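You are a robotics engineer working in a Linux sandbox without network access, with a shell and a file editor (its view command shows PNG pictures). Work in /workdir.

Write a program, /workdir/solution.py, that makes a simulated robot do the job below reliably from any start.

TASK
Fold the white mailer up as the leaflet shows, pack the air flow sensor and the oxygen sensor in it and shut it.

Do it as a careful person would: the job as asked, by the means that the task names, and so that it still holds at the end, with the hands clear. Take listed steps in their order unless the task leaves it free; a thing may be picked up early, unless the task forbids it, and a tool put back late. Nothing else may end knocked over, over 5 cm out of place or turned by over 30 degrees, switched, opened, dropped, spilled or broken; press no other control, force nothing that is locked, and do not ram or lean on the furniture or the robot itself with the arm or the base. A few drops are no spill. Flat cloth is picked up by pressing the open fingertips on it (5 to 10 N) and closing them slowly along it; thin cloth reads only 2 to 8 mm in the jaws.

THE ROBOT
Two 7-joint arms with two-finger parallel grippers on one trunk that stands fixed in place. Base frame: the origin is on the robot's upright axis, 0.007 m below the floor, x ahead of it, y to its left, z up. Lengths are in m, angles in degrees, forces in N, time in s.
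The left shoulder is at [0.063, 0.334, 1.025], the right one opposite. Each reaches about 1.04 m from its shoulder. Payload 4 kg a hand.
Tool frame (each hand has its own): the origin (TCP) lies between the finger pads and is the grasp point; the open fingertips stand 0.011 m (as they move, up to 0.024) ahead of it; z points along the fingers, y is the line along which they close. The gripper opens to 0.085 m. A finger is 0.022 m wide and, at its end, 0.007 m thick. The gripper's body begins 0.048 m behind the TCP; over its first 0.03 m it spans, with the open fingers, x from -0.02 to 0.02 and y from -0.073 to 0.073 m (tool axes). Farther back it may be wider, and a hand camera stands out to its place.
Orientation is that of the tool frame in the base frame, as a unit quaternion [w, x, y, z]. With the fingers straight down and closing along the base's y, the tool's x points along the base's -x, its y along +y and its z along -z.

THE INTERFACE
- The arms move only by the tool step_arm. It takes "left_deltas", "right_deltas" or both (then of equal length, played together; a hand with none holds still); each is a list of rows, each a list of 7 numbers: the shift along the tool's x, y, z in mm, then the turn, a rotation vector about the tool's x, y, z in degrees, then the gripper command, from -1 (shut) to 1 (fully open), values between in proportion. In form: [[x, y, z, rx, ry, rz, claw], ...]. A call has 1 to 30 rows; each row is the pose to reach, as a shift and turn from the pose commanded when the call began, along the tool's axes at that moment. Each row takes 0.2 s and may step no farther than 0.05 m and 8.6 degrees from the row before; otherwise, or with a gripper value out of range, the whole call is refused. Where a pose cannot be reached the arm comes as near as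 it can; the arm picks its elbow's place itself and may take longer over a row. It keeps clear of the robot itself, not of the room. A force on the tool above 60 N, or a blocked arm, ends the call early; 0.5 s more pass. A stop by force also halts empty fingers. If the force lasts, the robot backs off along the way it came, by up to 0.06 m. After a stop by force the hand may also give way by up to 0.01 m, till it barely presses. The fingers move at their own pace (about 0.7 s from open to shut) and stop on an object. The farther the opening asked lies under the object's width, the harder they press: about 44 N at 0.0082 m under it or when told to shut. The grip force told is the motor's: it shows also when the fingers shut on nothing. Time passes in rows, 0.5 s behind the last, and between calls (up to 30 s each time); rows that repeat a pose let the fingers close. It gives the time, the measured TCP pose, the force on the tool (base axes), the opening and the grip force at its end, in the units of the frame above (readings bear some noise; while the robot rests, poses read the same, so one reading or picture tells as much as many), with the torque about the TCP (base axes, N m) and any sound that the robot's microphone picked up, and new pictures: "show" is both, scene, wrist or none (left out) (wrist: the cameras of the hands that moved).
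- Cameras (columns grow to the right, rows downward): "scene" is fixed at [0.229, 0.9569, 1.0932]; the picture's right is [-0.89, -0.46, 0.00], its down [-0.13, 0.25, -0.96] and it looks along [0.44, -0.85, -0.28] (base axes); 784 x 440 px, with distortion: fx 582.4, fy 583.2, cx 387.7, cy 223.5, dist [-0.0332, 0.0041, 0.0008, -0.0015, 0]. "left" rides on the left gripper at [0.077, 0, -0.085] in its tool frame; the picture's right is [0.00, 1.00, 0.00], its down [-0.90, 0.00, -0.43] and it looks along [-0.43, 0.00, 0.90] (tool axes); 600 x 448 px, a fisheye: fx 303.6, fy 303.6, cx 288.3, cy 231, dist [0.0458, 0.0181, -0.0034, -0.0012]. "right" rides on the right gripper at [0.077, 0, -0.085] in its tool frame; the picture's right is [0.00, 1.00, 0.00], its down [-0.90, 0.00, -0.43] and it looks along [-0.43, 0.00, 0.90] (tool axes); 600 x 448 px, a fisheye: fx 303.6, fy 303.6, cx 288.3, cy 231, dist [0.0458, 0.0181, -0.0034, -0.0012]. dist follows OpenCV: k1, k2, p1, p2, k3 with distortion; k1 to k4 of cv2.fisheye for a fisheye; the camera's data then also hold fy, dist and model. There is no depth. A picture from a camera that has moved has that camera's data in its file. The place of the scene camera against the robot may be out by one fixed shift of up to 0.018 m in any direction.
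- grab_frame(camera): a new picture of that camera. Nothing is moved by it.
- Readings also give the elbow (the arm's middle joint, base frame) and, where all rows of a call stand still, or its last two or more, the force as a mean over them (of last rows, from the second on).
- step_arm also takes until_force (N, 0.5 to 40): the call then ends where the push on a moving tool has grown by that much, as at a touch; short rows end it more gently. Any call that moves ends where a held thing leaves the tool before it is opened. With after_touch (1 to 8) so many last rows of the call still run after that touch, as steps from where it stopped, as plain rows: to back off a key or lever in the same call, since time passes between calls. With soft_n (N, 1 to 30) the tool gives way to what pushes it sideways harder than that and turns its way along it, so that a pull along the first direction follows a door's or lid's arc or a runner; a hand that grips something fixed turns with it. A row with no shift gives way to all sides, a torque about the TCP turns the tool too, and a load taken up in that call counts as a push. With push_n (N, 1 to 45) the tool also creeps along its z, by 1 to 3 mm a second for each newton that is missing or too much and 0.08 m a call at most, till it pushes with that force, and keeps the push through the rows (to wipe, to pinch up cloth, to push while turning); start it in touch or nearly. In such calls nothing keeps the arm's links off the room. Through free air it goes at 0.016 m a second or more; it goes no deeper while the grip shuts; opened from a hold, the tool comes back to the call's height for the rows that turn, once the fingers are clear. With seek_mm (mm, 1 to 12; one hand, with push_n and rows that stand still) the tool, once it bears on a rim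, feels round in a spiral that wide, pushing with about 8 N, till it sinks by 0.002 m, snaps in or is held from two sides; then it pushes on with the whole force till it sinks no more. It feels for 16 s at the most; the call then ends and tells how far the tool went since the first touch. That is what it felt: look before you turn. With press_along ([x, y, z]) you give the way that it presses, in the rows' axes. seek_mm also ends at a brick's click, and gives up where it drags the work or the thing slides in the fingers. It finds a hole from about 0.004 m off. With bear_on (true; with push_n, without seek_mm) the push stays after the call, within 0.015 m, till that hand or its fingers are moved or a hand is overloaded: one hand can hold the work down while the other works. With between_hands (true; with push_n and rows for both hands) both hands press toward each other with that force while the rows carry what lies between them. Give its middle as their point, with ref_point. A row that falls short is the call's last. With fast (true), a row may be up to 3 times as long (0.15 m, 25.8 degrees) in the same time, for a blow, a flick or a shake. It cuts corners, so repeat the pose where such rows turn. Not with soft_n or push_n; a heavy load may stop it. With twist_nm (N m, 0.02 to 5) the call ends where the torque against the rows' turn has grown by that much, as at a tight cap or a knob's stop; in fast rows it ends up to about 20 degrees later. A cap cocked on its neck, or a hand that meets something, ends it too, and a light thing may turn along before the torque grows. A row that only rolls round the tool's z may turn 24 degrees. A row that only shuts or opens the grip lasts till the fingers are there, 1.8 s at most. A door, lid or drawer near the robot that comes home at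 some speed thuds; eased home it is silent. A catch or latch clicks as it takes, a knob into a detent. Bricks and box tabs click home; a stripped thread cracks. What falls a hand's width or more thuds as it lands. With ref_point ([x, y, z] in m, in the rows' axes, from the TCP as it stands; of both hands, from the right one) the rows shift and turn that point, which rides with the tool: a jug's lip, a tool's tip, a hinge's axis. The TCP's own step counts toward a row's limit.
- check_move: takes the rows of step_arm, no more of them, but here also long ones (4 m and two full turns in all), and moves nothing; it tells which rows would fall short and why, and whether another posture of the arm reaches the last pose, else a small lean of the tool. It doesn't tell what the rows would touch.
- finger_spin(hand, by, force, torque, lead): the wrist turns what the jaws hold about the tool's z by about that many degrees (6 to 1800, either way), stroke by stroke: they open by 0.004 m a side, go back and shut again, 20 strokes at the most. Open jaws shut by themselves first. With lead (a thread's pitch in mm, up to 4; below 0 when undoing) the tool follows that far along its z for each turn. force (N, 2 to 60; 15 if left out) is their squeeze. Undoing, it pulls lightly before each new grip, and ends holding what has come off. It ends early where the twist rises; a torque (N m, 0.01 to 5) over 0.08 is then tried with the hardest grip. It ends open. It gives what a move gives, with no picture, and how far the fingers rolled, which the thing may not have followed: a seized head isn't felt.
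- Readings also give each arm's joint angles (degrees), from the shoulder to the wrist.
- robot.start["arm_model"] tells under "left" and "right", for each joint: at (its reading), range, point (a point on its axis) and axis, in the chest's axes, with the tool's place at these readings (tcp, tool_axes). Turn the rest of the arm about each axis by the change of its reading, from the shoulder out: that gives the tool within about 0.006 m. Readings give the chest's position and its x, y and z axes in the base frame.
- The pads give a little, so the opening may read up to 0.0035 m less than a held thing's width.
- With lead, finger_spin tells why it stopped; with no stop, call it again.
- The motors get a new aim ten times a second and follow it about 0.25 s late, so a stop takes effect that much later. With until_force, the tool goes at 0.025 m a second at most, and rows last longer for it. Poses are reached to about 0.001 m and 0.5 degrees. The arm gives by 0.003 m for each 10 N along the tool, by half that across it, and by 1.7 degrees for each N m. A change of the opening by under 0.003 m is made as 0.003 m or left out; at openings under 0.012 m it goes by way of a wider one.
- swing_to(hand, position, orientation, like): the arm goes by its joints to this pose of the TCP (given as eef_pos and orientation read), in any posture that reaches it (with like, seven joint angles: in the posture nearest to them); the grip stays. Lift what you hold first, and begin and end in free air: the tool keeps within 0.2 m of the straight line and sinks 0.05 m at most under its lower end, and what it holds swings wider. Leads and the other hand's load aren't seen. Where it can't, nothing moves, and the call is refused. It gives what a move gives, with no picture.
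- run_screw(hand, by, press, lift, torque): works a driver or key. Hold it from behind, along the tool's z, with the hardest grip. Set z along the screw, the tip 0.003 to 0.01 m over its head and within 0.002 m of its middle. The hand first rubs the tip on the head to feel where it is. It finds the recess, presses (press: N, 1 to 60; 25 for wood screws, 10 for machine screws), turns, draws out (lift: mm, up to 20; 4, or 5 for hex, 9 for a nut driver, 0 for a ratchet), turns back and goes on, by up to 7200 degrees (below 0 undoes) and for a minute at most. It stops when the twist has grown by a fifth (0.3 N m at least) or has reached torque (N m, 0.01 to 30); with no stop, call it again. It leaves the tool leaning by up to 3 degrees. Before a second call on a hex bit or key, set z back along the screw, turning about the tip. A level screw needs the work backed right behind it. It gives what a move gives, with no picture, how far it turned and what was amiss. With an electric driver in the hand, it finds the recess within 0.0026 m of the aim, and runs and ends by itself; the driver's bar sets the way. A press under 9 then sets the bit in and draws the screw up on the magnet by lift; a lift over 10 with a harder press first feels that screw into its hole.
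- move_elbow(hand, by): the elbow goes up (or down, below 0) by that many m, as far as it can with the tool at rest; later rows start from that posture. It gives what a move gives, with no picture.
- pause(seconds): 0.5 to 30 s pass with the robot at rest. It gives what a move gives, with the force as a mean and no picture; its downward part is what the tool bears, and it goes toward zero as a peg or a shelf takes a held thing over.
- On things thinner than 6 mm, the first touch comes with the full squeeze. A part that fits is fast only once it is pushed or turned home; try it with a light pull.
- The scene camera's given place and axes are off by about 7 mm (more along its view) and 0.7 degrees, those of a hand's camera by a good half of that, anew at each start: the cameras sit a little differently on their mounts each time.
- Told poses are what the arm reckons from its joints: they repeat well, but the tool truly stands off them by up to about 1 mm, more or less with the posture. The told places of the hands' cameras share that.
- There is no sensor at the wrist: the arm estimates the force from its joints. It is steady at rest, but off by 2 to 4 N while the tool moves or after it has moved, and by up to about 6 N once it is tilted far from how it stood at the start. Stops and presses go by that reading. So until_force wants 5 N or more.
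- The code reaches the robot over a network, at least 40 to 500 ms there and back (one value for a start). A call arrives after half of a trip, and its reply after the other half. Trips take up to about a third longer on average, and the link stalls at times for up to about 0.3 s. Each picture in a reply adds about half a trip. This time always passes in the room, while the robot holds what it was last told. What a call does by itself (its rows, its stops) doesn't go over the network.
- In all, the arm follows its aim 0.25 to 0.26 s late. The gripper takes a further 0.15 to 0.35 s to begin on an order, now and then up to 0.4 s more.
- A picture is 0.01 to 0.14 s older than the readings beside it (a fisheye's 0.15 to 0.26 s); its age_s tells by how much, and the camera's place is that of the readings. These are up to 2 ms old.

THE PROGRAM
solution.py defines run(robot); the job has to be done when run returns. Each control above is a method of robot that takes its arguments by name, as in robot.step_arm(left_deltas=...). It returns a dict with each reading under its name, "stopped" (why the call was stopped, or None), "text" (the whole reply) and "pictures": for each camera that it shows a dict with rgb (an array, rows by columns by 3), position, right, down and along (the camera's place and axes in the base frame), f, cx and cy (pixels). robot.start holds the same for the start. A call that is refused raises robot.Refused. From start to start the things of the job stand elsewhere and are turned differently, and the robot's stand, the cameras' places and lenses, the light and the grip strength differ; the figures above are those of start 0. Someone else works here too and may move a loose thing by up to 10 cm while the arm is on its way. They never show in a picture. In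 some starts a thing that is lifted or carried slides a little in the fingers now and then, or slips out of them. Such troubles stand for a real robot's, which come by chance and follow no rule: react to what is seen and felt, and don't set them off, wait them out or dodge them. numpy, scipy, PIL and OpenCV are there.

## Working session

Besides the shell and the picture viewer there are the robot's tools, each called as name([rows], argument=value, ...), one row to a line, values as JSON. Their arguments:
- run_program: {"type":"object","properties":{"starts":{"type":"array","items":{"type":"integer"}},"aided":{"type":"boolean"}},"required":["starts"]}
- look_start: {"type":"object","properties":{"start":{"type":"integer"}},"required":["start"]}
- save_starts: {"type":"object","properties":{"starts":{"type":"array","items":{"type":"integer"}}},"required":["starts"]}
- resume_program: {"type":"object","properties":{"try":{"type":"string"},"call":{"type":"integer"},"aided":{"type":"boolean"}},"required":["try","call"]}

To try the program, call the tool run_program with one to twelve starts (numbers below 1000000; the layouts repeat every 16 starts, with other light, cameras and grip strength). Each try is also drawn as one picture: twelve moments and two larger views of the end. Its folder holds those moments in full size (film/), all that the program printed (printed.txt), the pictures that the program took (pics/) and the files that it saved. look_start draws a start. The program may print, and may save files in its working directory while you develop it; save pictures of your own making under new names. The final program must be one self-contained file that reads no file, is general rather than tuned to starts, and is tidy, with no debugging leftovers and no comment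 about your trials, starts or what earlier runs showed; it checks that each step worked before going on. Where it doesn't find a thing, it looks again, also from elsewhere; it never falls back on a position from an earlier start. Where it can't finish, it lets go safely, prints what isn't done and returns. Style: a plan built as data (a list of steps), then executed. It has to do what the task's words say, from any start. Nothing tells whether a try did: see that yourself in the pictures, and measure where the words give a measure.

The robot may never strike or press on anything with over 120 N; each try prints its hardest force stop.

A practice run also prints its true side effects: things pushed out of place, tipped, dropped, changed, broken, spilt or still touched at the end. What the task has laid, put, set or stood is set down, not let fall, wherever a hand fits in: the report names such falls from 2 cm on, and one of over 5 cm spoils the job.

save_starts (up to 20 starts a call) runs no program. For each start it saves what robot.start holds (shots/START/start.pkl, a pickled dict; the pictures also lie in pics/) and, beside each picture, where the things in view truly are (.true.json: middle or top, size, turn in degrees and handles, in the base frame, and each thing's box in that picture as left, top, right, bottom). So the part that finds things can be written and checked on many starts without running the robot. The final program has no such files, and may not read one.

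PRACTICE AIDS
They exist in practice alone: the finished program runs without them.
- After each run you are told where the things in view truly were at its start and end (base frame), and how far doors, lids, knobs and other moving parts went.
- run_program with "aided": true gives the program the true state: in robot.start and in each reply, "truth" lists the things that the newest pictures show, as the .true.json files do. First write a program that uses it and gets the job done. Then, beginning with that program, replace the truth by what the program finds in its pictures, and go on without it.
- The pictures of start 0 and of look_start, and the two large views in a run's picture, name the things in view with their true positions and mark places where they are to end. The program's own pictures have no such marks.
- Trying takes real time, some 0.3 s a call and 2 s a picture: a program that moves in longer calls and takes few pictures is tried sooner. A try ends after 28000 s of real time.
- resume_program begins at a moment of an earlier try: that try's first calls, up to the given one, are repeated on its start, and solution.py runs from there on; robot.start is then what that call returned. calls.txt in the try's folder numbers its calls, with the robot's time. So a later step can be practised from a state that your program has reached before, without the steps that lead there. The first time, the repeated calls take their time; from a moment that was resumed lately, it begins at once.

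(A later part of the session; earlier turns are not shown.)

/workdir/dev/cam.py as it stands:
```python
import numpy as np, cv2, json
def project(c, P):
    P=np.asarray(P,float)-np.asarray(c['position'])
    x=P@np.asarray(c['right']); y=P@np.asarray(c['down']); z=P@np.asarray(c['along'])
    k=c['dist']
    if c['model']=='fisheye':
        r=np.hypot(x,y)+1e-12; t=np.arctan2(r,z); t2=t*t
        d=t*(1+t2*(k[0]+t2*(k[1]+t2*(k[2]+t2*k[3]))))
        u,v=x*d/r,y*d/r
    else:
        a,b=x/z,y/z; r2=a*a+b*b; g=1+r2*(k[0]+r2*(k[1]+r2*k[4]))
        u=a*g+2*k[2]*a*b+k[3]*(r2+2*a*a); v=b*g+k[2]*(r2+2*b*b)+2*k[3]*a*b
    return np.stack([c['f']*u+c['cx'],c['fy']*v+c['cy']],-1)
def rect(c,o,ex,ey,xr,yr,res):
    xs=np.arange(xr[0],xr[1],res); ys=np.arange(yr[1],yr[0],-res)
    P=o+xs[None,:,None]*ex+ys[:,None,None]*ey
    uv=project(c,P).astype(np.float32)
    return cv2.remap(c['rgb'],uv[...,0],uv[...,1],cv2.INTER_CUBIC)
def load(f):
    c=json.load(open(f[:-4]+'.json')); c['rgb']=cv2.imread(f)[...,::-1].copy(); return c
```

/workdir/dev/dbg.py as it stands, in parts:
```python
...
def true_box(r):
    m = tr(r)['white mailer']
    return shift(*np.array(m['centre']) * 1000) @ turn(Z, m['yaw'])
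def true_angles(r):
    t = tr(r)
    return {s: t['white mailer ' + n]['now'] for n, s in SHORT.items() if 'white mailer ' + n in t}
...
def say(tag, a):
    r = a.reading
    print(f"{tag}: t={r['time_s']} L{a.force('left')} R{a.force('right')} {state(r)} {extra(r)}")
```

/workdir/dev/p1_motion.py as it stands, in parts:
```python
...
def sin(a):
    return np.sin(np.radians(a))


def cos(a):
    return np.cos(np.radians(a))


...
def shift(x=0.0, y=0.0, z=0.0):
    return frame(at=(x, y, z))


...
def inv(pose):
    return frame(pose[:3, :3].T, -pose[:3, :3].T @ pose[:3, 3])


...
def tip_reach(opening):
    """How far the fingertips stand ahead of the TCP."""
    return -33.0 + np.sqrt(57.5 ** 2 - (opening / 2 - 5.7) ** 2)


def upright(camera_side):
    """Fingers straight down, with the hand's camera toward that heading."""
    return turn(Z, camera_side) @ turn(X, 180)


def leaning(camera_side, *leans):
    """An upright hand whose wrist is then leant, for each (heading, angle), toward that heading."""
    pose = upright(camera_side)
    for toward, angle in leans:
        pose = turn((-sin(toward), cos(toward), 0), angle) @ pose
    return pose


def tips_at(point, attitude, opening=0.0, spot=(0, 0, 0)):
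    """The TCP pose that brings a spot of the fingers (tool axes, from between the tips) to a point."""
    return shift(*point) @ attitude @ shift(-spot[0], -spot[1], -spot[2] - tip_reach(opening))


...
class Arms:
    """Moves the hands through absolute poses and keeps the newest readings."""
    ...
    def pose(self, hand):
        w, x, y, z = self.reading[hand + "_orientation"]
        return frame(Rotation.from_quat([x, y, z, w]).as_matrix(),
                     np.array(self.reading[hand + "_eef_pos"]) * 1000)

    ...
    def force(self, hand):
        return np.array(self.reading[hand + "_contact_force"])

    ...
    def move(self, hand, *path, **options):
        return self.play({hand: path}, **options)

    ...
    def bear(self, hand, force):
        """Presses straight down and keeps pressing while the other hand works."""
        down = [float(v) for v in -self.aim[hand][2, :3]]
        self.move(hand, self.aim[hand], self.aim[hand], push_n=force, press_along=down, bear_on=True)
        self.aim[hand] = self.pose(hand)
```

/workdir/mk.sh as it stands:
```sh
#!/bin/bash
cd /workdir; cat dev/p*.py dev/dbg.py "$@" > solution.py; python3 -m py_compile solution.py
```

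```bash
cd /workdir; cat > dev/e1.py <<'EOF'
def run(robot):
    a = Arms(robot)
    B = true_box(a.reading)
    U = upright(-90)
    def tip(h): return (inv(B) @ a.pose(h) @ shift(0, 0, tip_reach(0)))[:3, 3]
    z0 = -0.4
    def arc(t, r): return B @ tips_at((-25, -51.5 - 11 - r * cos(t) - 1.5 * sin(t), z0 + 0.5 + 58 * sin(t)), U)
    for r in (54, 52):
        for t in (0, 1, 2, 4, 6, 10, 15, 20, 30, 40, 50, 60):
            a.move('left', arc(t, r), speed=40); say(f'arc{t}', a); print(tip('left'))
            if t > 5 and true_angles(a.reading)['F'] < 2: break
        else: break
        a.move('left', arc(0, 65) @ shift(0, 0, -10), arc(0, 65))
    if true_angles(a.reading)['F'] < 20: return
    def push(t, r=45): return B @ tips_at((-25, -51.5 - 11 - r * cos(t) - 1.5 * sin(t), r * sin(t) - 1.5 * cos(t)), U)
    for t in (90, 110, 130, 150):
        a.move('left', *[push(s, 35) for s in np.arange(70, t + 1, 10)], speed=60, show='scene' if t == 130 else 'none'); say(f'push{t}', a); print(tip('left'))
        a.move('left', *[push(s, 35) for s in np.arange(t, 69, -20)], B @ tips_at((-25, -125, 33), U), speed=100); say(f'free', a)
    a.reading = robot.pause(seconds=10); say('10s', a)
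EOF
./mk.sh dev/e1.py
```

```text
(no output)
```

resume_program(try="005_start9", call=6, aided=true)

```text
start 9: the program ran to its end; ended at 24 s after 16 calls; force stops 0; side effects: return box is still touched; picture: runs/006_start9/film.png
truly, at the start (base frame, m): white mailer middle [0.604, -0.086, 0.744], turned -96.0 degrees; air flow sensor middle [0.765, -0.347, 0.752], turned -22.0 degrees; white mailer inside top [0.608, -0.087, 0.746], turned -96.0 degrees; oxygen sensor middle [0.649, 0.308, 0.754], turned 1.0 degrees; white mailer right inner wall middle [0.585, -0.262, 0.744], turned to -0.0 degrees (shut 90.0, open 0.0); white mailer right wall top middle [0.589, -0.23, 0.744], turned to -0.0 degrees (shut 90.0, open 0.0); white mailer right outer wall middle [0.592, -0.198, 0.744], turned to -0.0 degrees (shut 90.0, open 0.0); white mailer right front ear middle [0.515, -0.18, 0.744], turned to -0.0 degrees (shut 90.0, open 0.0); white mailer right back ear middle [0.672, -0.196, 0.744], turned to 0.0 degrees (shut 90.0, open 0.0); white mailer front wall middle [0.524, -0.078, 0.744], turned to 0.0 degrees (shut 90.0, open 0.0); white mailer right lid wing middle [0.753, -0.195, 0.744], turned to 0.0 degrees (shut 90.0, open 0.0); white mailer back wall middle [0.684, -0.095, 0.744], turned to -0.0 degrees (shut 90.0, open 0.0); white mailer lid middle [0.763, -0.103, 0.744], turned to -0.0 degrees (shut 90.0, open 0.0); white mailer left inner wall middle [0.622, 0.089, 0.744], turned to -0.0 degrees (shut 90.0, open 0.0); white mailer left front ear middle [0.536, 0.024, 0.744], turned to -0.0 degrees (shut 90.0, open 0.0); white mailer left wall top middle [0.619, 0.058, 0.744], turned to -0.0 degrees (shut 90.0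, open 0.0)
truly, at the end (base frame, m): white mailer middle [0.608, -0.086, 0.744], turned -97.0 degrees; air flow sensor middle [0.765, -0.347, 0.752], turned -22.0 degrees; white mailer inside top [0.612, -0.086, 0.746], turned -97.0 degrees; oxygen sensor middle [0.649, 0.308, 0.754], turned 1.0 degrees; white mailer front wall middle [0.528, -0.077, 0.745], turned to -0.0 degrees (shut 90.0, open 0.0); white mailer back wall middle [0.688, -0.095, 0.745], turned to 0.0 degrees (shut 90.0, open 0.0); white mailer right back ear middle [0.675, -0.197, 0.745], turned to 0.0 degrees (shut 90.0, open 0.0); white mailer right outer wall middle [0.595, -0.198, 0.745], turned to 0.0 degrees (shut 90.0, open 0.0); white mailer left front ear middle [0.541, 0.025, 0.745], turned to 0.0 degrees (shut 90.0, open 0.0); white mailer right wall top middle [0.591, -0.23, 0.745], turned to -0.0 degrees (shut 90.0, open 0.0); white mailer lid middle [0.766, -0.104, 0.745], turned to -0.0 degrees (shut 90.0, open 0.0); white mailer right front ear middle [0.518, -0.178, 0.745], turned to 0.0 degrees (shut 90.0, open 0.0); white mailer right lid wing middle [0.756, -0.197, 0.745], turned to 0.0 degrees (shut 90.0, open 0.0); white mailer left back ear middle [0.698, 0.007, 0.745], turned to 0.0 degrees (shut 90.0, open 0.0); white mailer right inner wall middle [0.588, -0.261, 0.745], turned to -0.0 degrees (shut 90.0, open 0.0); white mailer left outer wall middle [0.621, 0.026, 0.745], turned to 0.0 degrees (shut 90.0, open 0.0)
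truly, parts that move: white mailer right inner wall turns from 90 (shut) to 0 (open) degrees: -0 at the start, -0 to -0 on the way, -0 at the end; white mailer right wall top turns from 90 (shut) to 0 (open) degrees: -0 at the start, -0 to -0 on the way, -0 at the end; white mailer right outer wall turns from 90 (shut) to 0 (open) degrees: -0 at the start, -0 to -0 on the way, 0 at the end; white mailer right front ear turns from 90 (shut) to 0 (open) degrees: -0 at the start, -0 to -0 on the way, 0 at the end; white mailer right back ear turns from 90 (shut) to 0 (open) degrees: 0 at the start, 0 to 0 on the way, 0 at the end; white mailer front wall turns from 90 (shut) to 0 (open) degrees: 0 at the start, 0 to 7.1 on the way, -0 at the end; white mailer right lid wing turns from 90 (shut) to 0 (open) degrees: 0 at the start, 0 to 0 on the way, 0 at the end; white mailer back wall turns from 90 (shut) to 0 (open) degrees: -0 at the start, -0 to -0 on the way, 0 at the end
arc0: t=10.4 L[-7.1  3.3  1.2] R[-2.1 -1.6 18.9] box [0.606, -0.086, 0.744] -96.0 t0  
[ -25.2 -119.3    0.4]
arc1: t=11.2 L[-7.1  3.2  1.3] R[-1.9 -1.5 19. ] box [0.606, -0.086, 0.744] -96.0 t0  
[ -25.2 -119.3    0.3]
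arc2: t=12.1 L[-6.8  3.4 -0.8] R[-1.8 -2.  19.4] box [0.606, -0.086, 0.744] -96.0 t0  
[ -25.2 -119.2    0.5]
arc4: t=13.0 L[-4.9  2.  -1.6] R[-1.8 -1.9 19.2] box [0.606, -0.086, 0.744] -96.0 t0 F=2 
[ -25.1 -118.9    2.6]
arc6: t=13.8 L[-5.9  3.5 -1.6] R[-1.6 -1.8 19. ] box [0.607, -0.086, 0.744] -96.0 t0 F=3 
[ -25.6 -118.9    3.5]
arc10: t=14.6 L[-5.9  2.4 -2.1] R[-1.9 -2.  19.2] box [0.607, -0.086, 0.745] -96.0 t0 F=6 
[ -25.5 -118.7    6.8]
arc15: t=15.5 L[-0.1 -0.1  0.2] R[-1.9 -1.9 19.1] box [0.607, -0.086, 0.744] -96.0 t0  
[ -25.1 -115.2   14.3]
arc0: t=17.6 L[-6.1  1.1  1.1] R[-1.4 -1.6 18.9] box [0.607, -0.086, 0.744] -96.0 t0  
[ -25.2 -118.9   -0.6]
arc1: t=18.5 L[-6.4  1.2  1.4] R[-1.6 -1.8 19.2] box [0.607, -0.086, 0.744] -96.0 t0  
[ -25.2 -118.9   -0.6]
arc2: t=19.3 L[-5.3  0.8  0. ] R[-2.1 -2.3 18.6] box [0.608, -0.086, 0.744] -96.0 t0  
[ -25.3 -117.7   -0.3]
arc4: t=20.1 L[-5.   1.4 -1.2] R[-2.  -2.2 18.5] box [0.608, -0.086, 0.744] -96.0 t0 F=2 
[ -25.1 -117.9    1.4]
arc6: t=21.0 L[-4.8  0.2 -0.9] R[-2.1 -2.3 18.7] box [0.608, -0.086, 0.744] -96.0 t0 F=4 
[ -25.2 -117.8    3.1]
arc10: t=21.8 L[-4.2 -0.4 -1.6] R[-2.1 -2.3 18.6] box [0.608, -0.086, 0.745] -96.0 t0 F=7 
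[ -25.2 -117.5    6.7]
arc15: t=22.6 L[-0.7 -1.3 -0.5] R[-2.3 -3.3 20.4] box [0.608, -0.086, 0.744] -97.0 t0  
[ -25.2 -112.4   14.5]
```

```bash
cd /workdir; cat > dev/e1.py <<'EOF'
def run(robot):
    a = Arms(robot)
    B = true_box(a.reading)
    U = upright(-90)
    def tip(h): return (inv(B) @ a.pose(h) @ shift(0, 0, tip_reach(0)))[:3, 3]
    z0 = -0.4
    a.bear('right', 35)
    def arc(t, r): return B @ tips_at((-25, -51.5 - 11 - r * cos(t) - 0 * sin(t), z0 - 0.5 + r * sin(t)), U)
    a.move('left', arc(0, 62), B @ shift(45, 0, 0) @ inv(B) @ arc(0, 62))
    B = B @ shift(45, 0, 0)
    for r in (50, 46):
        last = 0
        for t in (0, 10, 20, 30, 40, 60):
            a.move('left', *[arc(s, r) for s in np.linspace(last, t, 3)[1:]], speed=40); say(f'arc{t}', a); print(tip('left')); last = t
            if t > 5 and true_angles(a.reading)['F'] < 2: break
        else: break
        a.move('left', arc(0, 65) @ shift(0, 0, -10), arc(0, 65))
    if true_angles(a.reading)['F'] < 20: return
    a.move('left', B @ tips_at((-25, -130, 50), U)); say('free', a)
    a.move('left', B @ tips_at((-25, -130, 3), U))
    def push(t, r=45): return B @ tips_at((-25, -51.5 - 11 - r * cos(t) - 1.5 * sin(t), r * sin(t) - 1.5 * cos(t)), U)
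    a.move('left', B @ tips_at((-25, -100, 25), U))
    for t in (90, 110, 130, 150):
        a.move('left', *[push(s, 35) for s in np.arange(70, t + 1, 10)], speed=60, show='scene' if t == 130 else 'none'); say(f'push{t}', a); print(tip('left'))
        a.move('left', *[push(s, 35) for s in np.arange(t, 69, -20)], B @ tips_at((-25, -125, 33), U), speed=100); say(f'free', a)
    a.reading = robot.pause(seconds=10); say('10s', a)
EOF
./mk.sh dev/e1.py
```

```text
(no output)
```

resume_program(try="005_start9", call=6, aided=true)

```text
start 9: the program ran to its end; ended at 19 s after 8 calls; force stops 0; side effects: return box is still touched; picture: runs/007_start9/film.png
truly, at the start (base frame, m): white mailer middle [0.604, -0.086, 0.744], turned -96.0 degrees; air flow sensor middle [0.765, -0.347, 0.752], turned -22.0 degrees; white mailer inside top [0.608, -0.087, 0.746], turned -96.0 degrees; oxygen sensor middle [0.649, 0.308, 0.754], turned 1.0 degrees; white mailer right inner wall middle [0.585, -0.262, 0.744], turned to -0.0 degrees (shut 90.0, open 0.0); white mailer right wall top middle [0.589, -0.23, 0.744], turned to -0.0 degrees (shut 90.0, open 0.0); white mailer right outer wall middle [0.592, -0.198, 0.744], turned to -0.0 degrees (shut 90.0, open 0.0); white mailer right front ear middle [0.515, -0.18, 0.744], turned to -0.0 degrees (shut 90.0, open 0.0); white mailer right back ear middle [0.672, -0.196, 0.744], turned to 0.0 degrees (shut 90.0, open 0.0); white mailer front wall middle [0.524, -0.078, 0.744], turned to 0.0 degrees (shut 90.0, open 0.0); white mailer right lid wing middle [0.753, -0.195, 0.744], turned to 0.0 degrees (shut 90.0, open 0.0); white mailer back wall middle [0.684, -0.095, 0.744], turned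 to -0.0 degrees (shut 90.0, open 0.0); white mailer lid middle [0.763, -0.103, 0.744], turned to -0.0 degrees (shut 90.0, open 0.0); white mailer left inner wall middle [0.622, 0.089, 0.744], turned to -0.0 degrees (shut 90.0, open 0.0); white mailer left front ear middle [0.536, 0.024, 0.744], turned to -0.0 degrees (shut 90.0, open 0.0); white mailer left wall top middle [0.619, 0.058, 0.744], turned to -0.0 degrees (shut 90.0, open 0.0)
truly, at the end (base frame, m): white mailer middle [0.611, -0.086, 0.744], turned -96.0 degrees; air flow sensor middle [0.765, -0.347, 0.752], turned -22.0 degrees; white mailer inside top [0.615, -0.086, 0.746], turned -96.0 degrees; oxygen sensor middle [0.649, 0.308, 0.754], turned 1.0 degrees; white mailer back wall middle [0.692, -0.094, 0.745], turned to 0.0 degrees (shut 90.0, open 0.0); white mailer front wall middle [0.532, -0.078, 0.748], turned to 7.3 degrees (shut 90.0, open 0.0); white mailer right back ear middle [0.679, -0.196, 0.745], turned to 0.1 degrees (shut 90.0, open 0.0); white mailer right outer wall middle [0.6, -0.198, 0.745], turned to 0.0 degrees (shut 90.0, open 0.0); white mailer right front ear middle [0.522, -0.18, 0.748], turned to 0.0 degrees (shut 90.0, open 0.0); white mailer right wall top middle [0.596, -0.23, 0.745], turned to -0.0 degrees (shut 90.0, open 0.0); white mailer lid middle [0.77, -0.102, 0.745], turned to -0.0 degrees (shut 90.0, open 0.0); white mailer left front ear middle [0.544, 0.024, 0.748], turned to 0.0 degrees (shut 90.0, open 0.0); white mailer right lid wing middle [0.761, -0.195, 0.745], turned to 0.0 degrees (shut 90.0, open 0.0); white mailer left back ear middle [0.701, 0.008, 0.745], turned to 0.1 degrees (shut 90.0, open 0.0); white mailer right inner wall middle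 [0.593, -0.261, 0.745], turned to -0.0 degrees (shut 90.0, open 0.0); white mailer left outer wall middle [0.623, 0.026, 0.745], turned to 0.1 degrees (shut 90.0, open 0.0)
truly, parts that move: white mailer right inner wall turns from 90 (shut) to 0 (open) degrees: -0 at the start, -0 to -0 on the way, -0 at the end; white mailer right wall top turns from 90 (shut) to 0 (open) degrees: -0 at the start, -0 to -0 on the way, -0 at the end; white mailer right outer wall turns from 90 (shut) to 0 (open) degrees: -0 at the start, -0 to -0 on the way, 0 at the end; white mailer right front ear turns from 90 (shut) to 0 (open) degrees: -0 at the start, -0 to -0 on the way, 0 at the end; white mailer right back ear turns from 90 (shut) to 0 (open) degrees: 0 at the start, 0 to 0.1 on the way, 0.1 at the end; white mailer front wall turns from 90 (shut) to 0 (open) degrees: 0 at the start, 0 to 20.8 on the way, 7.3 at the end; white mailer right lid wing turns from 90 (shut) to 0 (open) degrees: 0 at the start, 0 to 0 on the way, 0 at the end; white mailer back wall turns from 90 (shut) to 0 (open) degrees: -0 at the start, -0 to -0 on the way, 0 at the end
arc0: t=13.4 L[-7.6  2.6  4.9] R[-4.7 -6.3 33.3] box [0.608, -0.086, 0.744] -96.0 t0  
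[ -24.7 -118.    -0.5]
arc10: t=14.5 L[-6.5  1.  -1.5] R[-4.  -5.7 32.5] box [0.608, -0.086, 0.744] -96.0 t0 F=4 
[ -25.2 -117.4    3.7]
arc20: t=15.6 L[-6.8  1.4 -2. ] R[-5.1 -4.6 33.3] box [0.61, -0.086, 0.744] -96.0 t0 F=12 
[ -25.9 -115.1   12.2]
arc30: t=16.6 L[-8.5  1.8 -2.1] R[-4.8 -4.6 33.4] box [0.61, -0.086, 0.744] -96.0 t0 F=21 
[ -25.5 -112.5   20.3]
arc40: t=17.8 L[-0.3  0.2  1. ] R[-4.1 -5.1 35. ] box [0.611, -0.086, 0.744] -96.0 t0 F=7 
[ -24.9 -100.9   30.5]
arc60: t=19.3 L[ 0.5 -0.4  0.1] R[-4.2 -5.1 34.9] box [0.611, -0.086, 0.744] -96.0 t0 F=7 
[-24.2 -87.6  42.1]
```

```bash
cd /workdir; cat > dev/e1.py <<'EOF'
def run(robot):
    a = Arms(robot)
    B = true_box(a.reading)
    U = upright(-90)
    def tip(h): return (inv(B) @ a.pose(h) @ shift(0, 0, tip_reach(0)))[:3, 3]
    z0 = -0.4
    def arc(t, r): return B @ tips_at((20, -51.5 - 11 - r * cos(t), z0 + 0.5 + r * (sin(t) - sin(7))), U)
    a.move('left', arc(7, 65) @ shift(0, 0, -20), arc(7, 65))
    last = 7
    for t in (7, 20, 30, 40, 60):
        a.move('left', *[arc(s, 54) for s in np.linspace(last, t, 3)[1:]], speed=40); say(f'arc{t}', a); print(tip('left')); last = t
    if true_angles(a.reading)['F'] < 20: return
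    a.move('left', B @ tips_at((20, -130, 33), U)); say('free', a)
    def push(t, r=45): return B @ tips_at((20, -51.5 - 11 - r * cos(t) - 1.5 * sin(t), r * sin(t) - 1.5 * cos(t)), U)
    a.move('left', B @ tips_at((20, -120, 25), U))
    for t in (90, 110, 130, 150):
        a.move('left', *[push(s, 35) for s in np.arange(70, t + 1, 10)], speed=60, show='scene' if t == 130 else 'none'); say(f'push{t}', a); print(tip('left'))
        a.move('left', *[push(s, 35) for s in np.arange(t, 69, -20)], B @ tips_at((20, -100, 33), U), speed=100); say(f'free', a)
    a.reading = robot.pause(seconds=10); say('10s', a)
EOF
./mk.sh dev/e1.py
```

```text
(no output)
```

resume_program(try="007_start9", call=14, aided=true)

```text
start 9: the program ran to its end; ended at 56 s after 17 calls; force stops 0; side effects: return box is still touched; picture: runs/008_start9/film.png
truly, at the start (base frame, m): white mailer middle [0.604, -0.086, 0.744], turned -96.0 degrees; air flow sensor middle [0.765, -0.347, 0.752], turned -22.0 degrees; white mailer inside top [0.608, -0.087, 0.746], turned -96.0 degrees; oxygen sensor middle [0.649, 0.308, 0.754], turned 1.0 degrees; white mailer right inner wall middle [0.585, -0.262, 0.744], turned to -0.0 degrees (shut 90.0, open 0.0); white mailer right wall top middle [0.589, -0.23, 0.744], turned to -0.0 degrees (shut 90.0, open 0.0); white mailer right outer wall middle [0.592, -0.198, 0.744], turned to -0.0 degrees (shut 90.0, open 0.0); white mailer right front ear middle [0.515, -0.18, 0.744], turned to -0.0 degrees (shut 90.0, open 0.0); white mailer right back ear middle [0.672, -0.196, 0.744], turned to 0.0 degrees (shut 90.0, open 0.0); white mailer front wall middle [0.524, -0.078, 0.744], turned to 0.0 degrees (shut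 90.0, open 0.0); white mailer right lid wing middle [0.753, -0.195, 0.744], turned to 0.0 degrees (shut 90.0, open 0.0); white mailer back wall middle [0.684, -0.095, 0.744], turned to -0.0 degrees (shut 90.0, open 0.0); white mailer lid middle [0.763, -0.103, 0.744], turned to -0.0 degrees (shut 90.0, open 0.0); white mailer left inner wall middle [0.622, 0.089, 0.744], turned to -0.0 degrees (shut 90.0, open 0.0); white mailer left front ear middle [0.536, 0.024, 0.744], turned to -0.0 degrees (shut 90.0, open 0.0); white mailer left wall top middle [0.619, 0.058, 0.744], turned to -0.0 degrees (shut 90.0, open 0.0)
truly, at the end (base frame, m): white mailer middle [0.618, -0.088, 0.744], turned -95.0 degrees; air flow sensor middle [0.765, -0.347, 0.752], turned -22.0 degrees; white mailer inside top [0.622, -0.088, 0.746], turned -95.0 degrees; oxygen sensor middle [0.649, 0.308, 0.754], turned 1.0 degrees; white mailer front wall middle [0.557, -0.083, 0.771], turned to 68.6 degrees (shut 90.0, open 0.0); white mailer back wall middle [0.699, -0.095, 0.745], turned to 0.0 degrees (shut 90.0, open 0.0); white mailer right back ear middle [0.689, -0.197, 0.745], turned to 0.1 degrees (shut 90.0, open 0.0); white mailer right outer wall middle [0.609, -0.2, 0.745], turned to 0.0 degrees (shut 90.0, open 0.0); white mailer right front ear middle [0.548, -0.185, 0.77], turned to -1.1 degrees (shut 90.0, open 0.0); white mailer right wall top middle [0.607, -0.232, 0.745], turned to -0.0 degrees (shut 90.0, open 0.0); white mailer left front ear middle [0.565, 0.019, 0.77], turned to -1.1 degrees (shut 90.0, open 0.0); white mailer lid middle [0.777, -0.101, 0.745], turned to -0.0 degrees (shut 90.0, open 0.0); white mailer right lid wing middle [0.77, -0.194, 0.745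], turned to 0.0 degrees (shut 90.0, open 0.0); white mailer left back ear middle [0.705, 0.008, 0.745], turned to 0.1 degrees (shut 90.0, open 0.0); white mailer right inner wall middle [0.604, -0.264, 0.745], turned to -0.0 degrees (shut 90.0, open 0.0); white mailer left outer wall middle [0.627, 0.024, 0.745], turned to 0.1 degrees (shut 90.0, open 0.0)
truly, parts that move: white mailer right inner wall turns from 90 (shut) to 0 (open) degrees: -0 at the start, -0 to -0 on the way, -0 at the end; white mailer right wall top turns from 90 (shut) to 0 (open) degrees: -0 at the start, -0 to -0 on the way, -0 at the end; white mailer right outer wall turns from 90 (shut) to 0 (open) degrees: -0 at the start, -0 to 0.1 on the way, 0 at the end; white mailer right front ear turns from 90 (shut) to 0 (open) degrees: -0 at the start, -1.1 to -0 on the way, -1.1 at the end; white mailer right back ear turns from 90 (shut) to 0 (open) degrees: 0 at the start, 0 to 0.1 on the way, 0.1 at the end; white mailer front wall turns from 90 (shut) to 0 (open) degrees: 0 at the start, 0 to 134.8 on the way, 68.6 at the end; white mailer right lid wing turns from 90 (shut) to 0 (open) degrees: 0 at the start, 0 to 0 on the way, 0 at the end; white mailer back wall turns from 90 (shut) to 0 (open) degrees: -0 at the start, -0 to -0 on the way, 0 at the end
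arc7: t=22.4 L[-9.9  1.7  3.4] R[-4.1 -5.  34.5] box [0.611, -0.086, 0.744] -96.0 t0 F=6 
[  19.4 -120.    -0.3]
arc20: t=23.4 L[-9.   2.   1.1] R[-3.8 -4.9 34.5] box [0.611, -0.086, 0.744] -96.0 t0 F=17 
[  19.3 -118.3    9.6]
arc30: t=24.4 L[-11.    3.9   1.1] R[-3.9 -4.9 34.4] box [0.611, -0.086, 0.744] -96.0 t0 F=26 
[  19.2 -114.9   18.4]
arc40: t=25.4 L[-12.8   5.6   4.1] R[-3.7 -4.8 34.2] box [0.611, -0.086, 0.744] -96.0 t0 F=36 
[  19.2 -109.7   27.4]
arc60: t=26.9 L[-9.   3.7 10.5] R[-3.6 -4.7 34.2] box [0.612, -0.086, 0.744] -96.0 t0 F=60 
[ 19.6 -92.   43.6]
free: t=27.9 L[-1.4  0.3  1.5] R[-4.  -4.8 34.7] box [0.612, -0.086, 0.744] -96.0 t0 F=27 
push90: t=30.6 L[-9.6  4.7  4.5] R[ 6.5 -5.1 35.5] box [0.619, -0.088, 0.744] -95.0 t0 F=78 
[ 20.9 -67.9  35.3]
free: t=32.0 L[-0.8 -0.7  0.3] R[ 3.8 -6.3 35.7] box [0.619, -0.088, 0.744] -95.0 t0 F=42 
push110: t=34.0 L[-5.4 -0.1  4.7] R[ 3.4 -6.8 35.6] box [0.619, -0.088, 0.744] -95.0 t0 F=96 
[ 20.1 -52.5  35.7]
free: t=35.8 L[-0.4 -1.  -0.1] R[ 3.  -6.4 35.8] box [0.619, -0.088, 0.744] -95.0 t0 F=47 
push130: t=38.2 L[-5.3  1.6  7. ] R[ 3.4 -7.3 35.3] box [0.619, -0.088, 0.744] -95.0 t0 F=117 
[ 19.3 -40.2  31.9]
free: t=40.3 L[ 0.8 -0.9  1.3] R[ 3.9 -5.5 36. ] box [0.619, -0.088, 0.744] -95.0 t0 F=58 
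push150: t=43.1 L[-9.3  6.2 12. ] R[ 5.8 -6.9 33.3] box [0.618, -0.088, 0.744] -95.0 t0 F=135 eLF=-1 eRF=-1 
[ 18.8 -32.4  25.1]
free: t=45.3 L[-0.3  0.4 -0.4] R[ 5.2 -4.6 35.3] box [0.618, -0.088, 0.744] -95.0 t0 F=69 eLF=-1 eRF=-1 
10s: t=55.9 L[-0.3  0.2 -0.2] R[ 4.5 -4.3 35.4] box [0.618, -0.088, 0.744] -95.0 t0 F=69 eLF=-1 eRF=-1
```

```bash
cat /workdir/runs/007_start9/calls.txt | tr '\n' ';'
```

```text
1 3.0 s step_arm;2 4.5 s step_arm;3 5.5 s step_arm;4 7.0 s step_arm;5 7.8 s step_arm;6 9.6 s step_arm;7 10.6 s step_arm;8 12.0 s step_arm;9 13.4 s step_arm;10 14.5 s step_arm;11 15.6 s step_arm;12 16.6 s step_arm;13 17.8 s step_arm;14 19.3 s step_arm;
```

```bash
cd /workdir; cat > dev/e1.py <<'EOF'
def run(robot):
    a = Arms(robot)
    B = true_box(a.reading)
    U = leaning(-90, (180, 15))
    def tip(h): return (inv(B) @ a.pose(h) @ shift(0, 0, tip_reach(0)))[:3, 3]
    def push(t, r=45): return B @ tips_at((-35, -51.5 - 11 - r * cos(t) - 1.5 * sin(t), r * sin(t) - 1.5 * cos(t)), U)
    home = B @ tips_at((-35, -95, 38), U)
    a.move('left', home)
    for t, w in ((130, 8), (150, 0), (165, 0), (180, 0), (195, 0)):
        a.move('left', *[push(s) for s in np.linspace(70, t, 8)], speed=80, show='both' if t == 195 else 'none'); say(f'push{t}', a); print(tip('left'))
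        if w: a.reading = robot.pause(seconds=w); say('wait', a)
        a.move('left', *[push(s) for s in np.linspace(t, 70, 6)], home, speed=150); say(f'free', a)
EOF
./mk.sh dev/e1.py
```

```text
(no output)
```

resume_program(try="008_start9", call=30, aided=true)

```text
start 9: the program ran to its end; ended at 77 s after 12 calls; force stops 1, the hardest at 78 N; side effects: return box is still touched; return box front is still touched; picture: runs/009_start9/film.png
truly, at the start (base frame, m): white mailer middle [0.604, -0.086, 0.744], turned -96.0 degrees; air flow sensor middle [0.765, -0.347, 0.752], turned -22.0 degrees; white mailer inside top [0.608, -0.087, 0.746], turned -96.0 degrees; oxygen sensor middle [0.649, 0.308, 0.754], turned 1.0 degrees; white mailer right inner wall middle [0.585, -0.262, 0.744], turned to -0.0 degrees (shut 90.0, open 0.0); white mailer right wall top middle [0.589, -0.23, 0.744], turned to -0.0 degrees (shut 90.0, open 0.0); white mailer right outer wall middle [0.592, -0.198, 0.744], turned to -0.0 degrees (shut 90.0, open 0.0); white mailer right front ear middle [0.515, -0.18, 0.744], turned to -0.0 degrees (shut 90.0, open 0.0); white mailer right back ear middle [0.672, -0.196, 0.744], turned to 0.0 degrees (shut 90.0, open 0.0); white mailer front wall middle [0.524, -0.078, 0.744], turned to 0.0 degrees (shut 90.0, open 0.0); white mailer right lid wing middle [0.753, -0.195, 0.744], turned to 0.0 degrees (shut 90.0, open 0.0); white mailer back wall middle [0.684, -0.095, 0.744], turned to -0.0 degrees (shut 90.0, open 0.0); white mailer lid middle [0.763, -0.103, 0.744], turned to -0.0 degrees (shut 90.0, open 0.0); white mailer left inner wall middle [0.622, 0.089, 0.744], turned to -0.0 degrees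 (shut 90.0, open 0.0); white mailer left front ear middle [0.536, 0.024, 0.744], turned to -0.0 degrees (shut 90.0, open 0.0); white mailer left wall top middle [0.619, 0.058, 0.744], turned to -0.0 degrees (shut 90.0, open 0.0)
truly, at the end (base frame, m): white mailer middle [0.621, -0.088, 0.744], turned -95.0 degrees; air flow sensor middle [0.765, -0.347, 0.752], turned -22.0 degrees; white mailer inside top [0.625, -0.089, 0.746], turned -95.0 degrees; oxygen sensor middle [0.649, 0.308, 0.754], turned 1.0 degrees; white mailer left front ear middle [0.595, 0.001, 0.774], turned to -71.2 degrees (shut 90.0, open 0.0); white mailer front wall middle [0.596, -0.086, 0.755], turned to 158.6 degrees (shut 90.0, open 0.0); white mailer back wall middle [0.701, -0.095, 0.745], turned to 0.0 degrees (shut 90.0, open 0.0); white mailer right front ear middle [0.58, -0.172, 0.774], turned to -71.2 degrees (shut 90.0, open 0.0); white mailer left outer wall middle [0.631, 0.024, 0.745], turned to 0.1 degrees (shut 90.0, open 0.0); white mailer right back ear middle [0.691, -0.197, 0.745], turned to 0.2 degrees (shut 90.0, open 0.0); white mailer right outer wall middle [0.611, -0.2, 0.745], turned to 0.2 degrees (shut 90.0, open 0.0); white mailer left wall top middle [0.634, 0.056, 0.745], turned to 0.0 degrees (shut 90.0, open 0.0); white mailer right wall top middle [0.608, -0.233, 0.745], turned to -0.0 degrees (shut 90.0, open 0.0); white mailer left back ear middle [0.709, 0.007, 0.745], turned to 0.1 degrees (shut 90.0, open 0.0); white mailer lid middle [0.78, -0.102, 0.745], turned to 0.0 degrees (shut 90.0, open 0.0); white mailer left inner wall middle [0.636, 0.087, 0.745], turned to 0.0 degrees (shut 90.0, open 0.0)
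truly, parts that move: white mailer right inner wall turns from 90 (shut) to 0 (open) degrees: -0 at the start, -0 to -0 on the way, -0 at the end; white mailer right wall top turns from 90 (shut) to 0 (open) degrees: -0 at the start, -0 to -0 on the way, -0 at the end; white mailer right outer wall turns from 90 (shut) to 0 (open) degrees: -0 at the start, -0 to 0.2 on the way, 0.2 at the end; white mailer right front ear turns from 90 (shut) to 0 (open) degrees: -0 at the start, -78.8 to -0 on the way, -71.2 at the end; white mailer right back ear turns from 90 (shut) to 0 (open) degrees: 0 at the start, 0 to 0.2 on the way, 0.2 at the end; white mailer front wall turns from 90 (shut) to 0 (open) degrees: 0 at the start, 0 to 162.3 on the way, 158.6 at the end; white mailer right lid wing turns from 90 (shut) to 0 (open) degrees: 0 at the start, 0 to 0 on the way, 0 at the end; white mailer back wall turns from 90 (shut) to 0 (open) degrees: -0 at the start, -0 to -0 on the way, 0 at the end
push130: t=49.6 L[-6.6  0.3  1.1] R[ 5.2 -4.6 35.2] box [0.618, -0.088, 0.744] -95.0 t0 F=131 eLF=-1 eRF=-1 
[-34.1 -35.5  34.6]
wait: t=58.2 L[-6.2  0.2  0.9] R[ 4.9 -4.3 35. ] box [0.618, -0.088, 0.744] -95.0 t0 F=131 eLF=-1 eRF=-1 
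free: t=60.3 L[ 0.1 -0.6 -0.2] R[ 4.9 -4.3 35.1] box [0.618, -0.088, 0.744] -95.0 t0 F=76 eLF=-1 eRF=-1 
push150: t=62.7 L[-12.1   5.1  10.1] R[ 5.1 -4.3 34.7] box [0.618, -0.088, 0.744] -95.0 t0 F=143 eLF=-14 eRF=-14 
[-33.9 -29.1  28.3]
free: t=64.7 L[-1.  -0.6 -0.4] R[ 4.8 -4.3 35.1] box [0.618, -0.088, 0.744] -95.0 t0 F=79 eLF=-5 eRF=-5 
push165: t=67.1 L[-18.3  10.2  21.9] R[ 5.8 -4.  34.1] box [0.618, -0.088, 0.744] -95.0 t0 F=149 eLF=-33 eRF=-33 
[-33.9 -26.3  24.1]
free: t=69.2 L[-1.3 -0.9  1.1] R[ 4.8 -4.2 35.1] box [0.618, -0.088, 0.744] -95.0 t0 F=85 eLF=-35 eRF=-35 
push180: t=71.6 L[-15.5   9.5  26. ] R[ 5.8 -4.  34.1] box [0.618, -0.088, 0.744] -95.0 t0 F=162 eLF=-79 eRF=-79 
[-34.1 -21.7  16. ]
free: t=73.6 L[-0.8 -0.6 -0.5] R[ 4.5 -4.3 35.4] box [0.618, -0.088, 0.744] -95.0 t0 F=89 eLF=-39 eRF=-39 
push195: t=76.0 L[-21.6  15.1  40.9] R[ 6.4 -3.9 33.5] box [0.618, -0.088, 0.744] -95.0 t0 F=162 eLF=-79 eRF=-79 
[-34.4 -21.9  15.2]
free: t=77.1 L[-3.3  1.5  7.6] R[-2.  -1.1  5.2] box [0.621, -0.088, 0.744] -95.0 t0 F=159 eLF=-71 eRF=-71 stops so far: 1, the hardest at 78 N | stopped in row 2 (left hand): the force on the tool passed its limit at 78 N (the readings are from after the stop); the commanded pose is now the measured one
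```

```bash
cd /workdir; cat > dev/e1.py <<'EOF'
def run(robot):
    a = Arms(robot)
    B = true_box(a.reading)
    U = leaning(-90, (180, 15))
    def push(t, r=45): return B @ tips_at((-35, -51.5 - 11 - r * cos(t) - 1.5 * sin(t), r * sin(t) - 1.5 * cos(t)), U)
    home = B @ tips_at((-35, -90, 40), U)
    a.move('left', home)
    def F(): return true_angles(a.reading)['F'], a.reading['time_s']
    for t, w in ((130, 0), (130, 0), (130, 0), (130, 8), (130, 16), (130, 30)):
        a.move('left', push(t), speed=100); print('push', F(), a.force('left'))
        if w: a.reading = robot.pause(seconds=w); print('wait', F(), a.force('left'))
        a.move('left', home, speed=150); print('free', F())
    a.reading = robot.pause(seconds=15); print('free', F())
EOF
./mk.sh dev/e1.py
```

```text
(no output)
```

resume_program(try="008_start9", call=30, aided=true)

```text
start 9: the program ran to its end; ended at 132 s after 17 calls; force stops 0; side effects: return box is still touched; picture: runs/010_start9/film.png
truly, at the start (base frame, m): white mailer middle [0.604, -0.086, 0.744], turned -96.0 degrees; air flow sensor middle [0.765, -0.347, 0.752], turned -22.0 degrees; white mailer inside top [0.608, -0.087, 0.746], turned -96.0 degrees; oxygen sensor middle [0.649, 0.308, 0.754], turned 1.0 degrees; white mailer right inner wall middle [0.585, -0.262, 0.744], turned to -0.0 degrees (shut 90.0, open 0.0); white mailer right wall top middle [0.589, -0.23, 0.744], turned to -0.0 degrees (shut 90.0, open 0.0); white mailer right outer wall middle [0.592, -0.198, 0.744], turned to -0.0 degrees (shut 90.0, open 0.0); white mailer right front ear middle [0.515, -0.18, 0.744], turned to -0.0 degrees (shut 90.0, open 0.0); white mailer right back ear middle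 [0.672, -0.196, 0.744], turned to 0.0 degrees (shut 90.0, open 0.0); white mailer front wall middle [0.524, -0.078, 0.744], turned to 0.0 degrees (shut 90.0, open 0.0); white mailer right lid wing middle [0.753, -0.195, 0.744], turned to 0.0 degrees (shut 90.0, open 0.0); white mailer back wall middle [0.684, -0.095, 0.744], turned to -0.0 degrees (shut 90.0, open 0.0); white mailer lid middle [0.763, -0.103, 0.744], turned to -0.0 degrees (shut 90.0, open 0.0); white mailer left inner wall middle [0.622, 0.089, 0.744], turned to -0.0 degrees (shut 90.0, open 0.0); white mailer left front ear middle [0.536, 0.024, 0.744], turned to -0.0 degrees (shut 90.0, open 0.0); white mailer left wall top middle [0.619, 0.058, 0.744], turned to -0.0 degrees (shut 90.0, open 0.0)
truly, at the end (base frame, m): white mailer middle [0.618, -0.087, 0.744], turned -95.0 degrees; air flow sensor middle [0.765, -0.347, 0.752], turned -22.0 degrees; white mailer inside top [0.622, -0.088, 0.746], turned -95.0 degrees; oxygen sensor middle [0.649, 0.308, 0.754], turned 1.0 degrees; white mailer front wall middle [0.56, -0.083, 0.772], turned to 76.8 degrees (shut 90.0, open 0.0); white mailer back wall middle [0.698, -0.094, 0.745], turned to 0.0 degrees (shut 90.0, open 0.0); white mailer left front ear middle [0.568, 0.02, 0.771], turned to -1.1 degrees (shut 90.0, open 0.0); white mailer right back ear middle [0.688, -0.196, 0.745], turned to 0.1 degrees (shut 90.0, open 0.0); white mailer right outer wall middle [0.608, -0.199, 0.745], turned to 0.0 degrees (shut 90.0, open 0.0); white mailer right front ear middle [0.551, -0.185, 0.771], turned to -1.1 degrees (shut 90.0, open 0.0); white mailer right wall top middle [0.606, -0.232, 0.745], turned to -0.0 degrees (shut 90.0, open 0.0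); white mailer left outer wall middle [0.627, 0.025, 0.745], turned to 0.0 degrees (shut 90.0, open 0.0); white mailer lid middle [0.777, -0.101, 0.745], turned to -0.0 degrees (shut 90.0, open 0.0); white mailer right lid wing middle [0.769, -0.194, 0.745], turned to 0.0 degrees (shut 90.0, open 0.0); white mailer left back ear middle [0.705, 0.008, 0.745], turned to 0.1 degrees (shut 90.0, open 0.0); white mailer right inner wall middle [0.603, -0.263, 0.745], turned to -0.0 degrees (shut 90.0, open 0.0)
truly, parts that move: white mailer right inner wall turns from 90 (shut) to 0 (open) degrees: -0 at the start, -0 to -0 on the way, -0 at the end; white mailer right wall top turns from 90 (shut) to 0 (open) degrees: -0 at the start, -0 to -0 on the way, -0 at the end; white mailer right outer wall turns from 90 (shut) to 0 (open) degrees: -0 at the start, -0 to -0 on the way, 0 at the end; white mailer right front ear turns from 90 (shut) to 0 (open) degrees: -0 at the start, -1.1 to -0 on the way, -1.1 at the end; white mailer right back ear turns from 90 (shut) to 0 (open) degrees: 0 at the start, 0 to 0.1 on the way, 0.1 at the end; white mailer front wall turns from 90 (shut) to 0 (open) degrees: 0 at the start, 0 to 131.5 on the way, 76.8 at the end; white mailer right lid wing turns from 90 (shut) to 0 (open) degrees: 0 at the start, 0 to 0 on the way, 0 at the end; white mailer back wall turns from 90 (shut) to 0 (open) degrees: -0 at the start, -0 to -0 on the way, 0 at the end
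push (130.7, 47.9) [-4.2  1.1 -0.5]
free (70.1, 49.1)
push (131.4, 50.3) [-4.4  1.4  1.8]
free (71.3, 51.5)
push (130.9, 52.7) [-3.2 -0.8  2.8]
free (72.2, 53.9)
push (131.0, 55.1) [-4.7  1.2  1.2]
wait (131.1, 63.8) [-5.   1.2  0.9]
free (76.2, 64.9)
push (131.5, 66.2) [-4.4  1.2  1.1]
wait (131.5, 82.8) [-4.9  1.3  0.8]
free (76.7, 84.0)
push (131.3, 85.2) [-5.   0.3  0.8]
wait (131.5, 115.8) [-5.6  0.2  1.4]
free (76.9, 116.8)
free (76.8, 132.4)
```

```bash
cd /workdir; cat > tmp/a.py <<'EOF'
import sys; sys.path.insert(0,'dev')
from cam import *
import pickle
tiles=[]
for i in range(16):
    s=pickle.load(open(f'shots/{i}/start.pkl','rb'))
    z=[t for t in json.load(open(f'shots/{i}/pics/000_scene.true.json'))['things'] if t['name']=='white mailer'][0]['centre'][2]
    c=s['pictures']['scene']
    im=rect(c,np.array([0,0,z]),np.array([0,-1.,0]),np.array([1.,0,0]),(-.65,.65),(.25,1.1),0.003)
    im=np.clip(im*1.5,0,255).astype(np.uint8)
    for x in (.4,.5,.6,.7,.8,.9):
        v=int((1.1-x)/.003); cv2.line(im,(205,v),(228,v),(0,255,255),1); cv2.putText(im,str(x),(0,v+3),0,.35,(255,255,0))
    cv2.line(im,(216,0),(216,400),(0,255,255),1)
    cv2.putText(im,str(i),(30,20),0,.6,(255,255,255))
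    tiles.append(im)
cv2.imwrite('tmp/m.png',np.vstack([np.hstack(tiles[k*4:k*4+4]) for k in range(4)])[...,::-1])
EOF
python3 tmp/a.py
```

```text
(no output)
```

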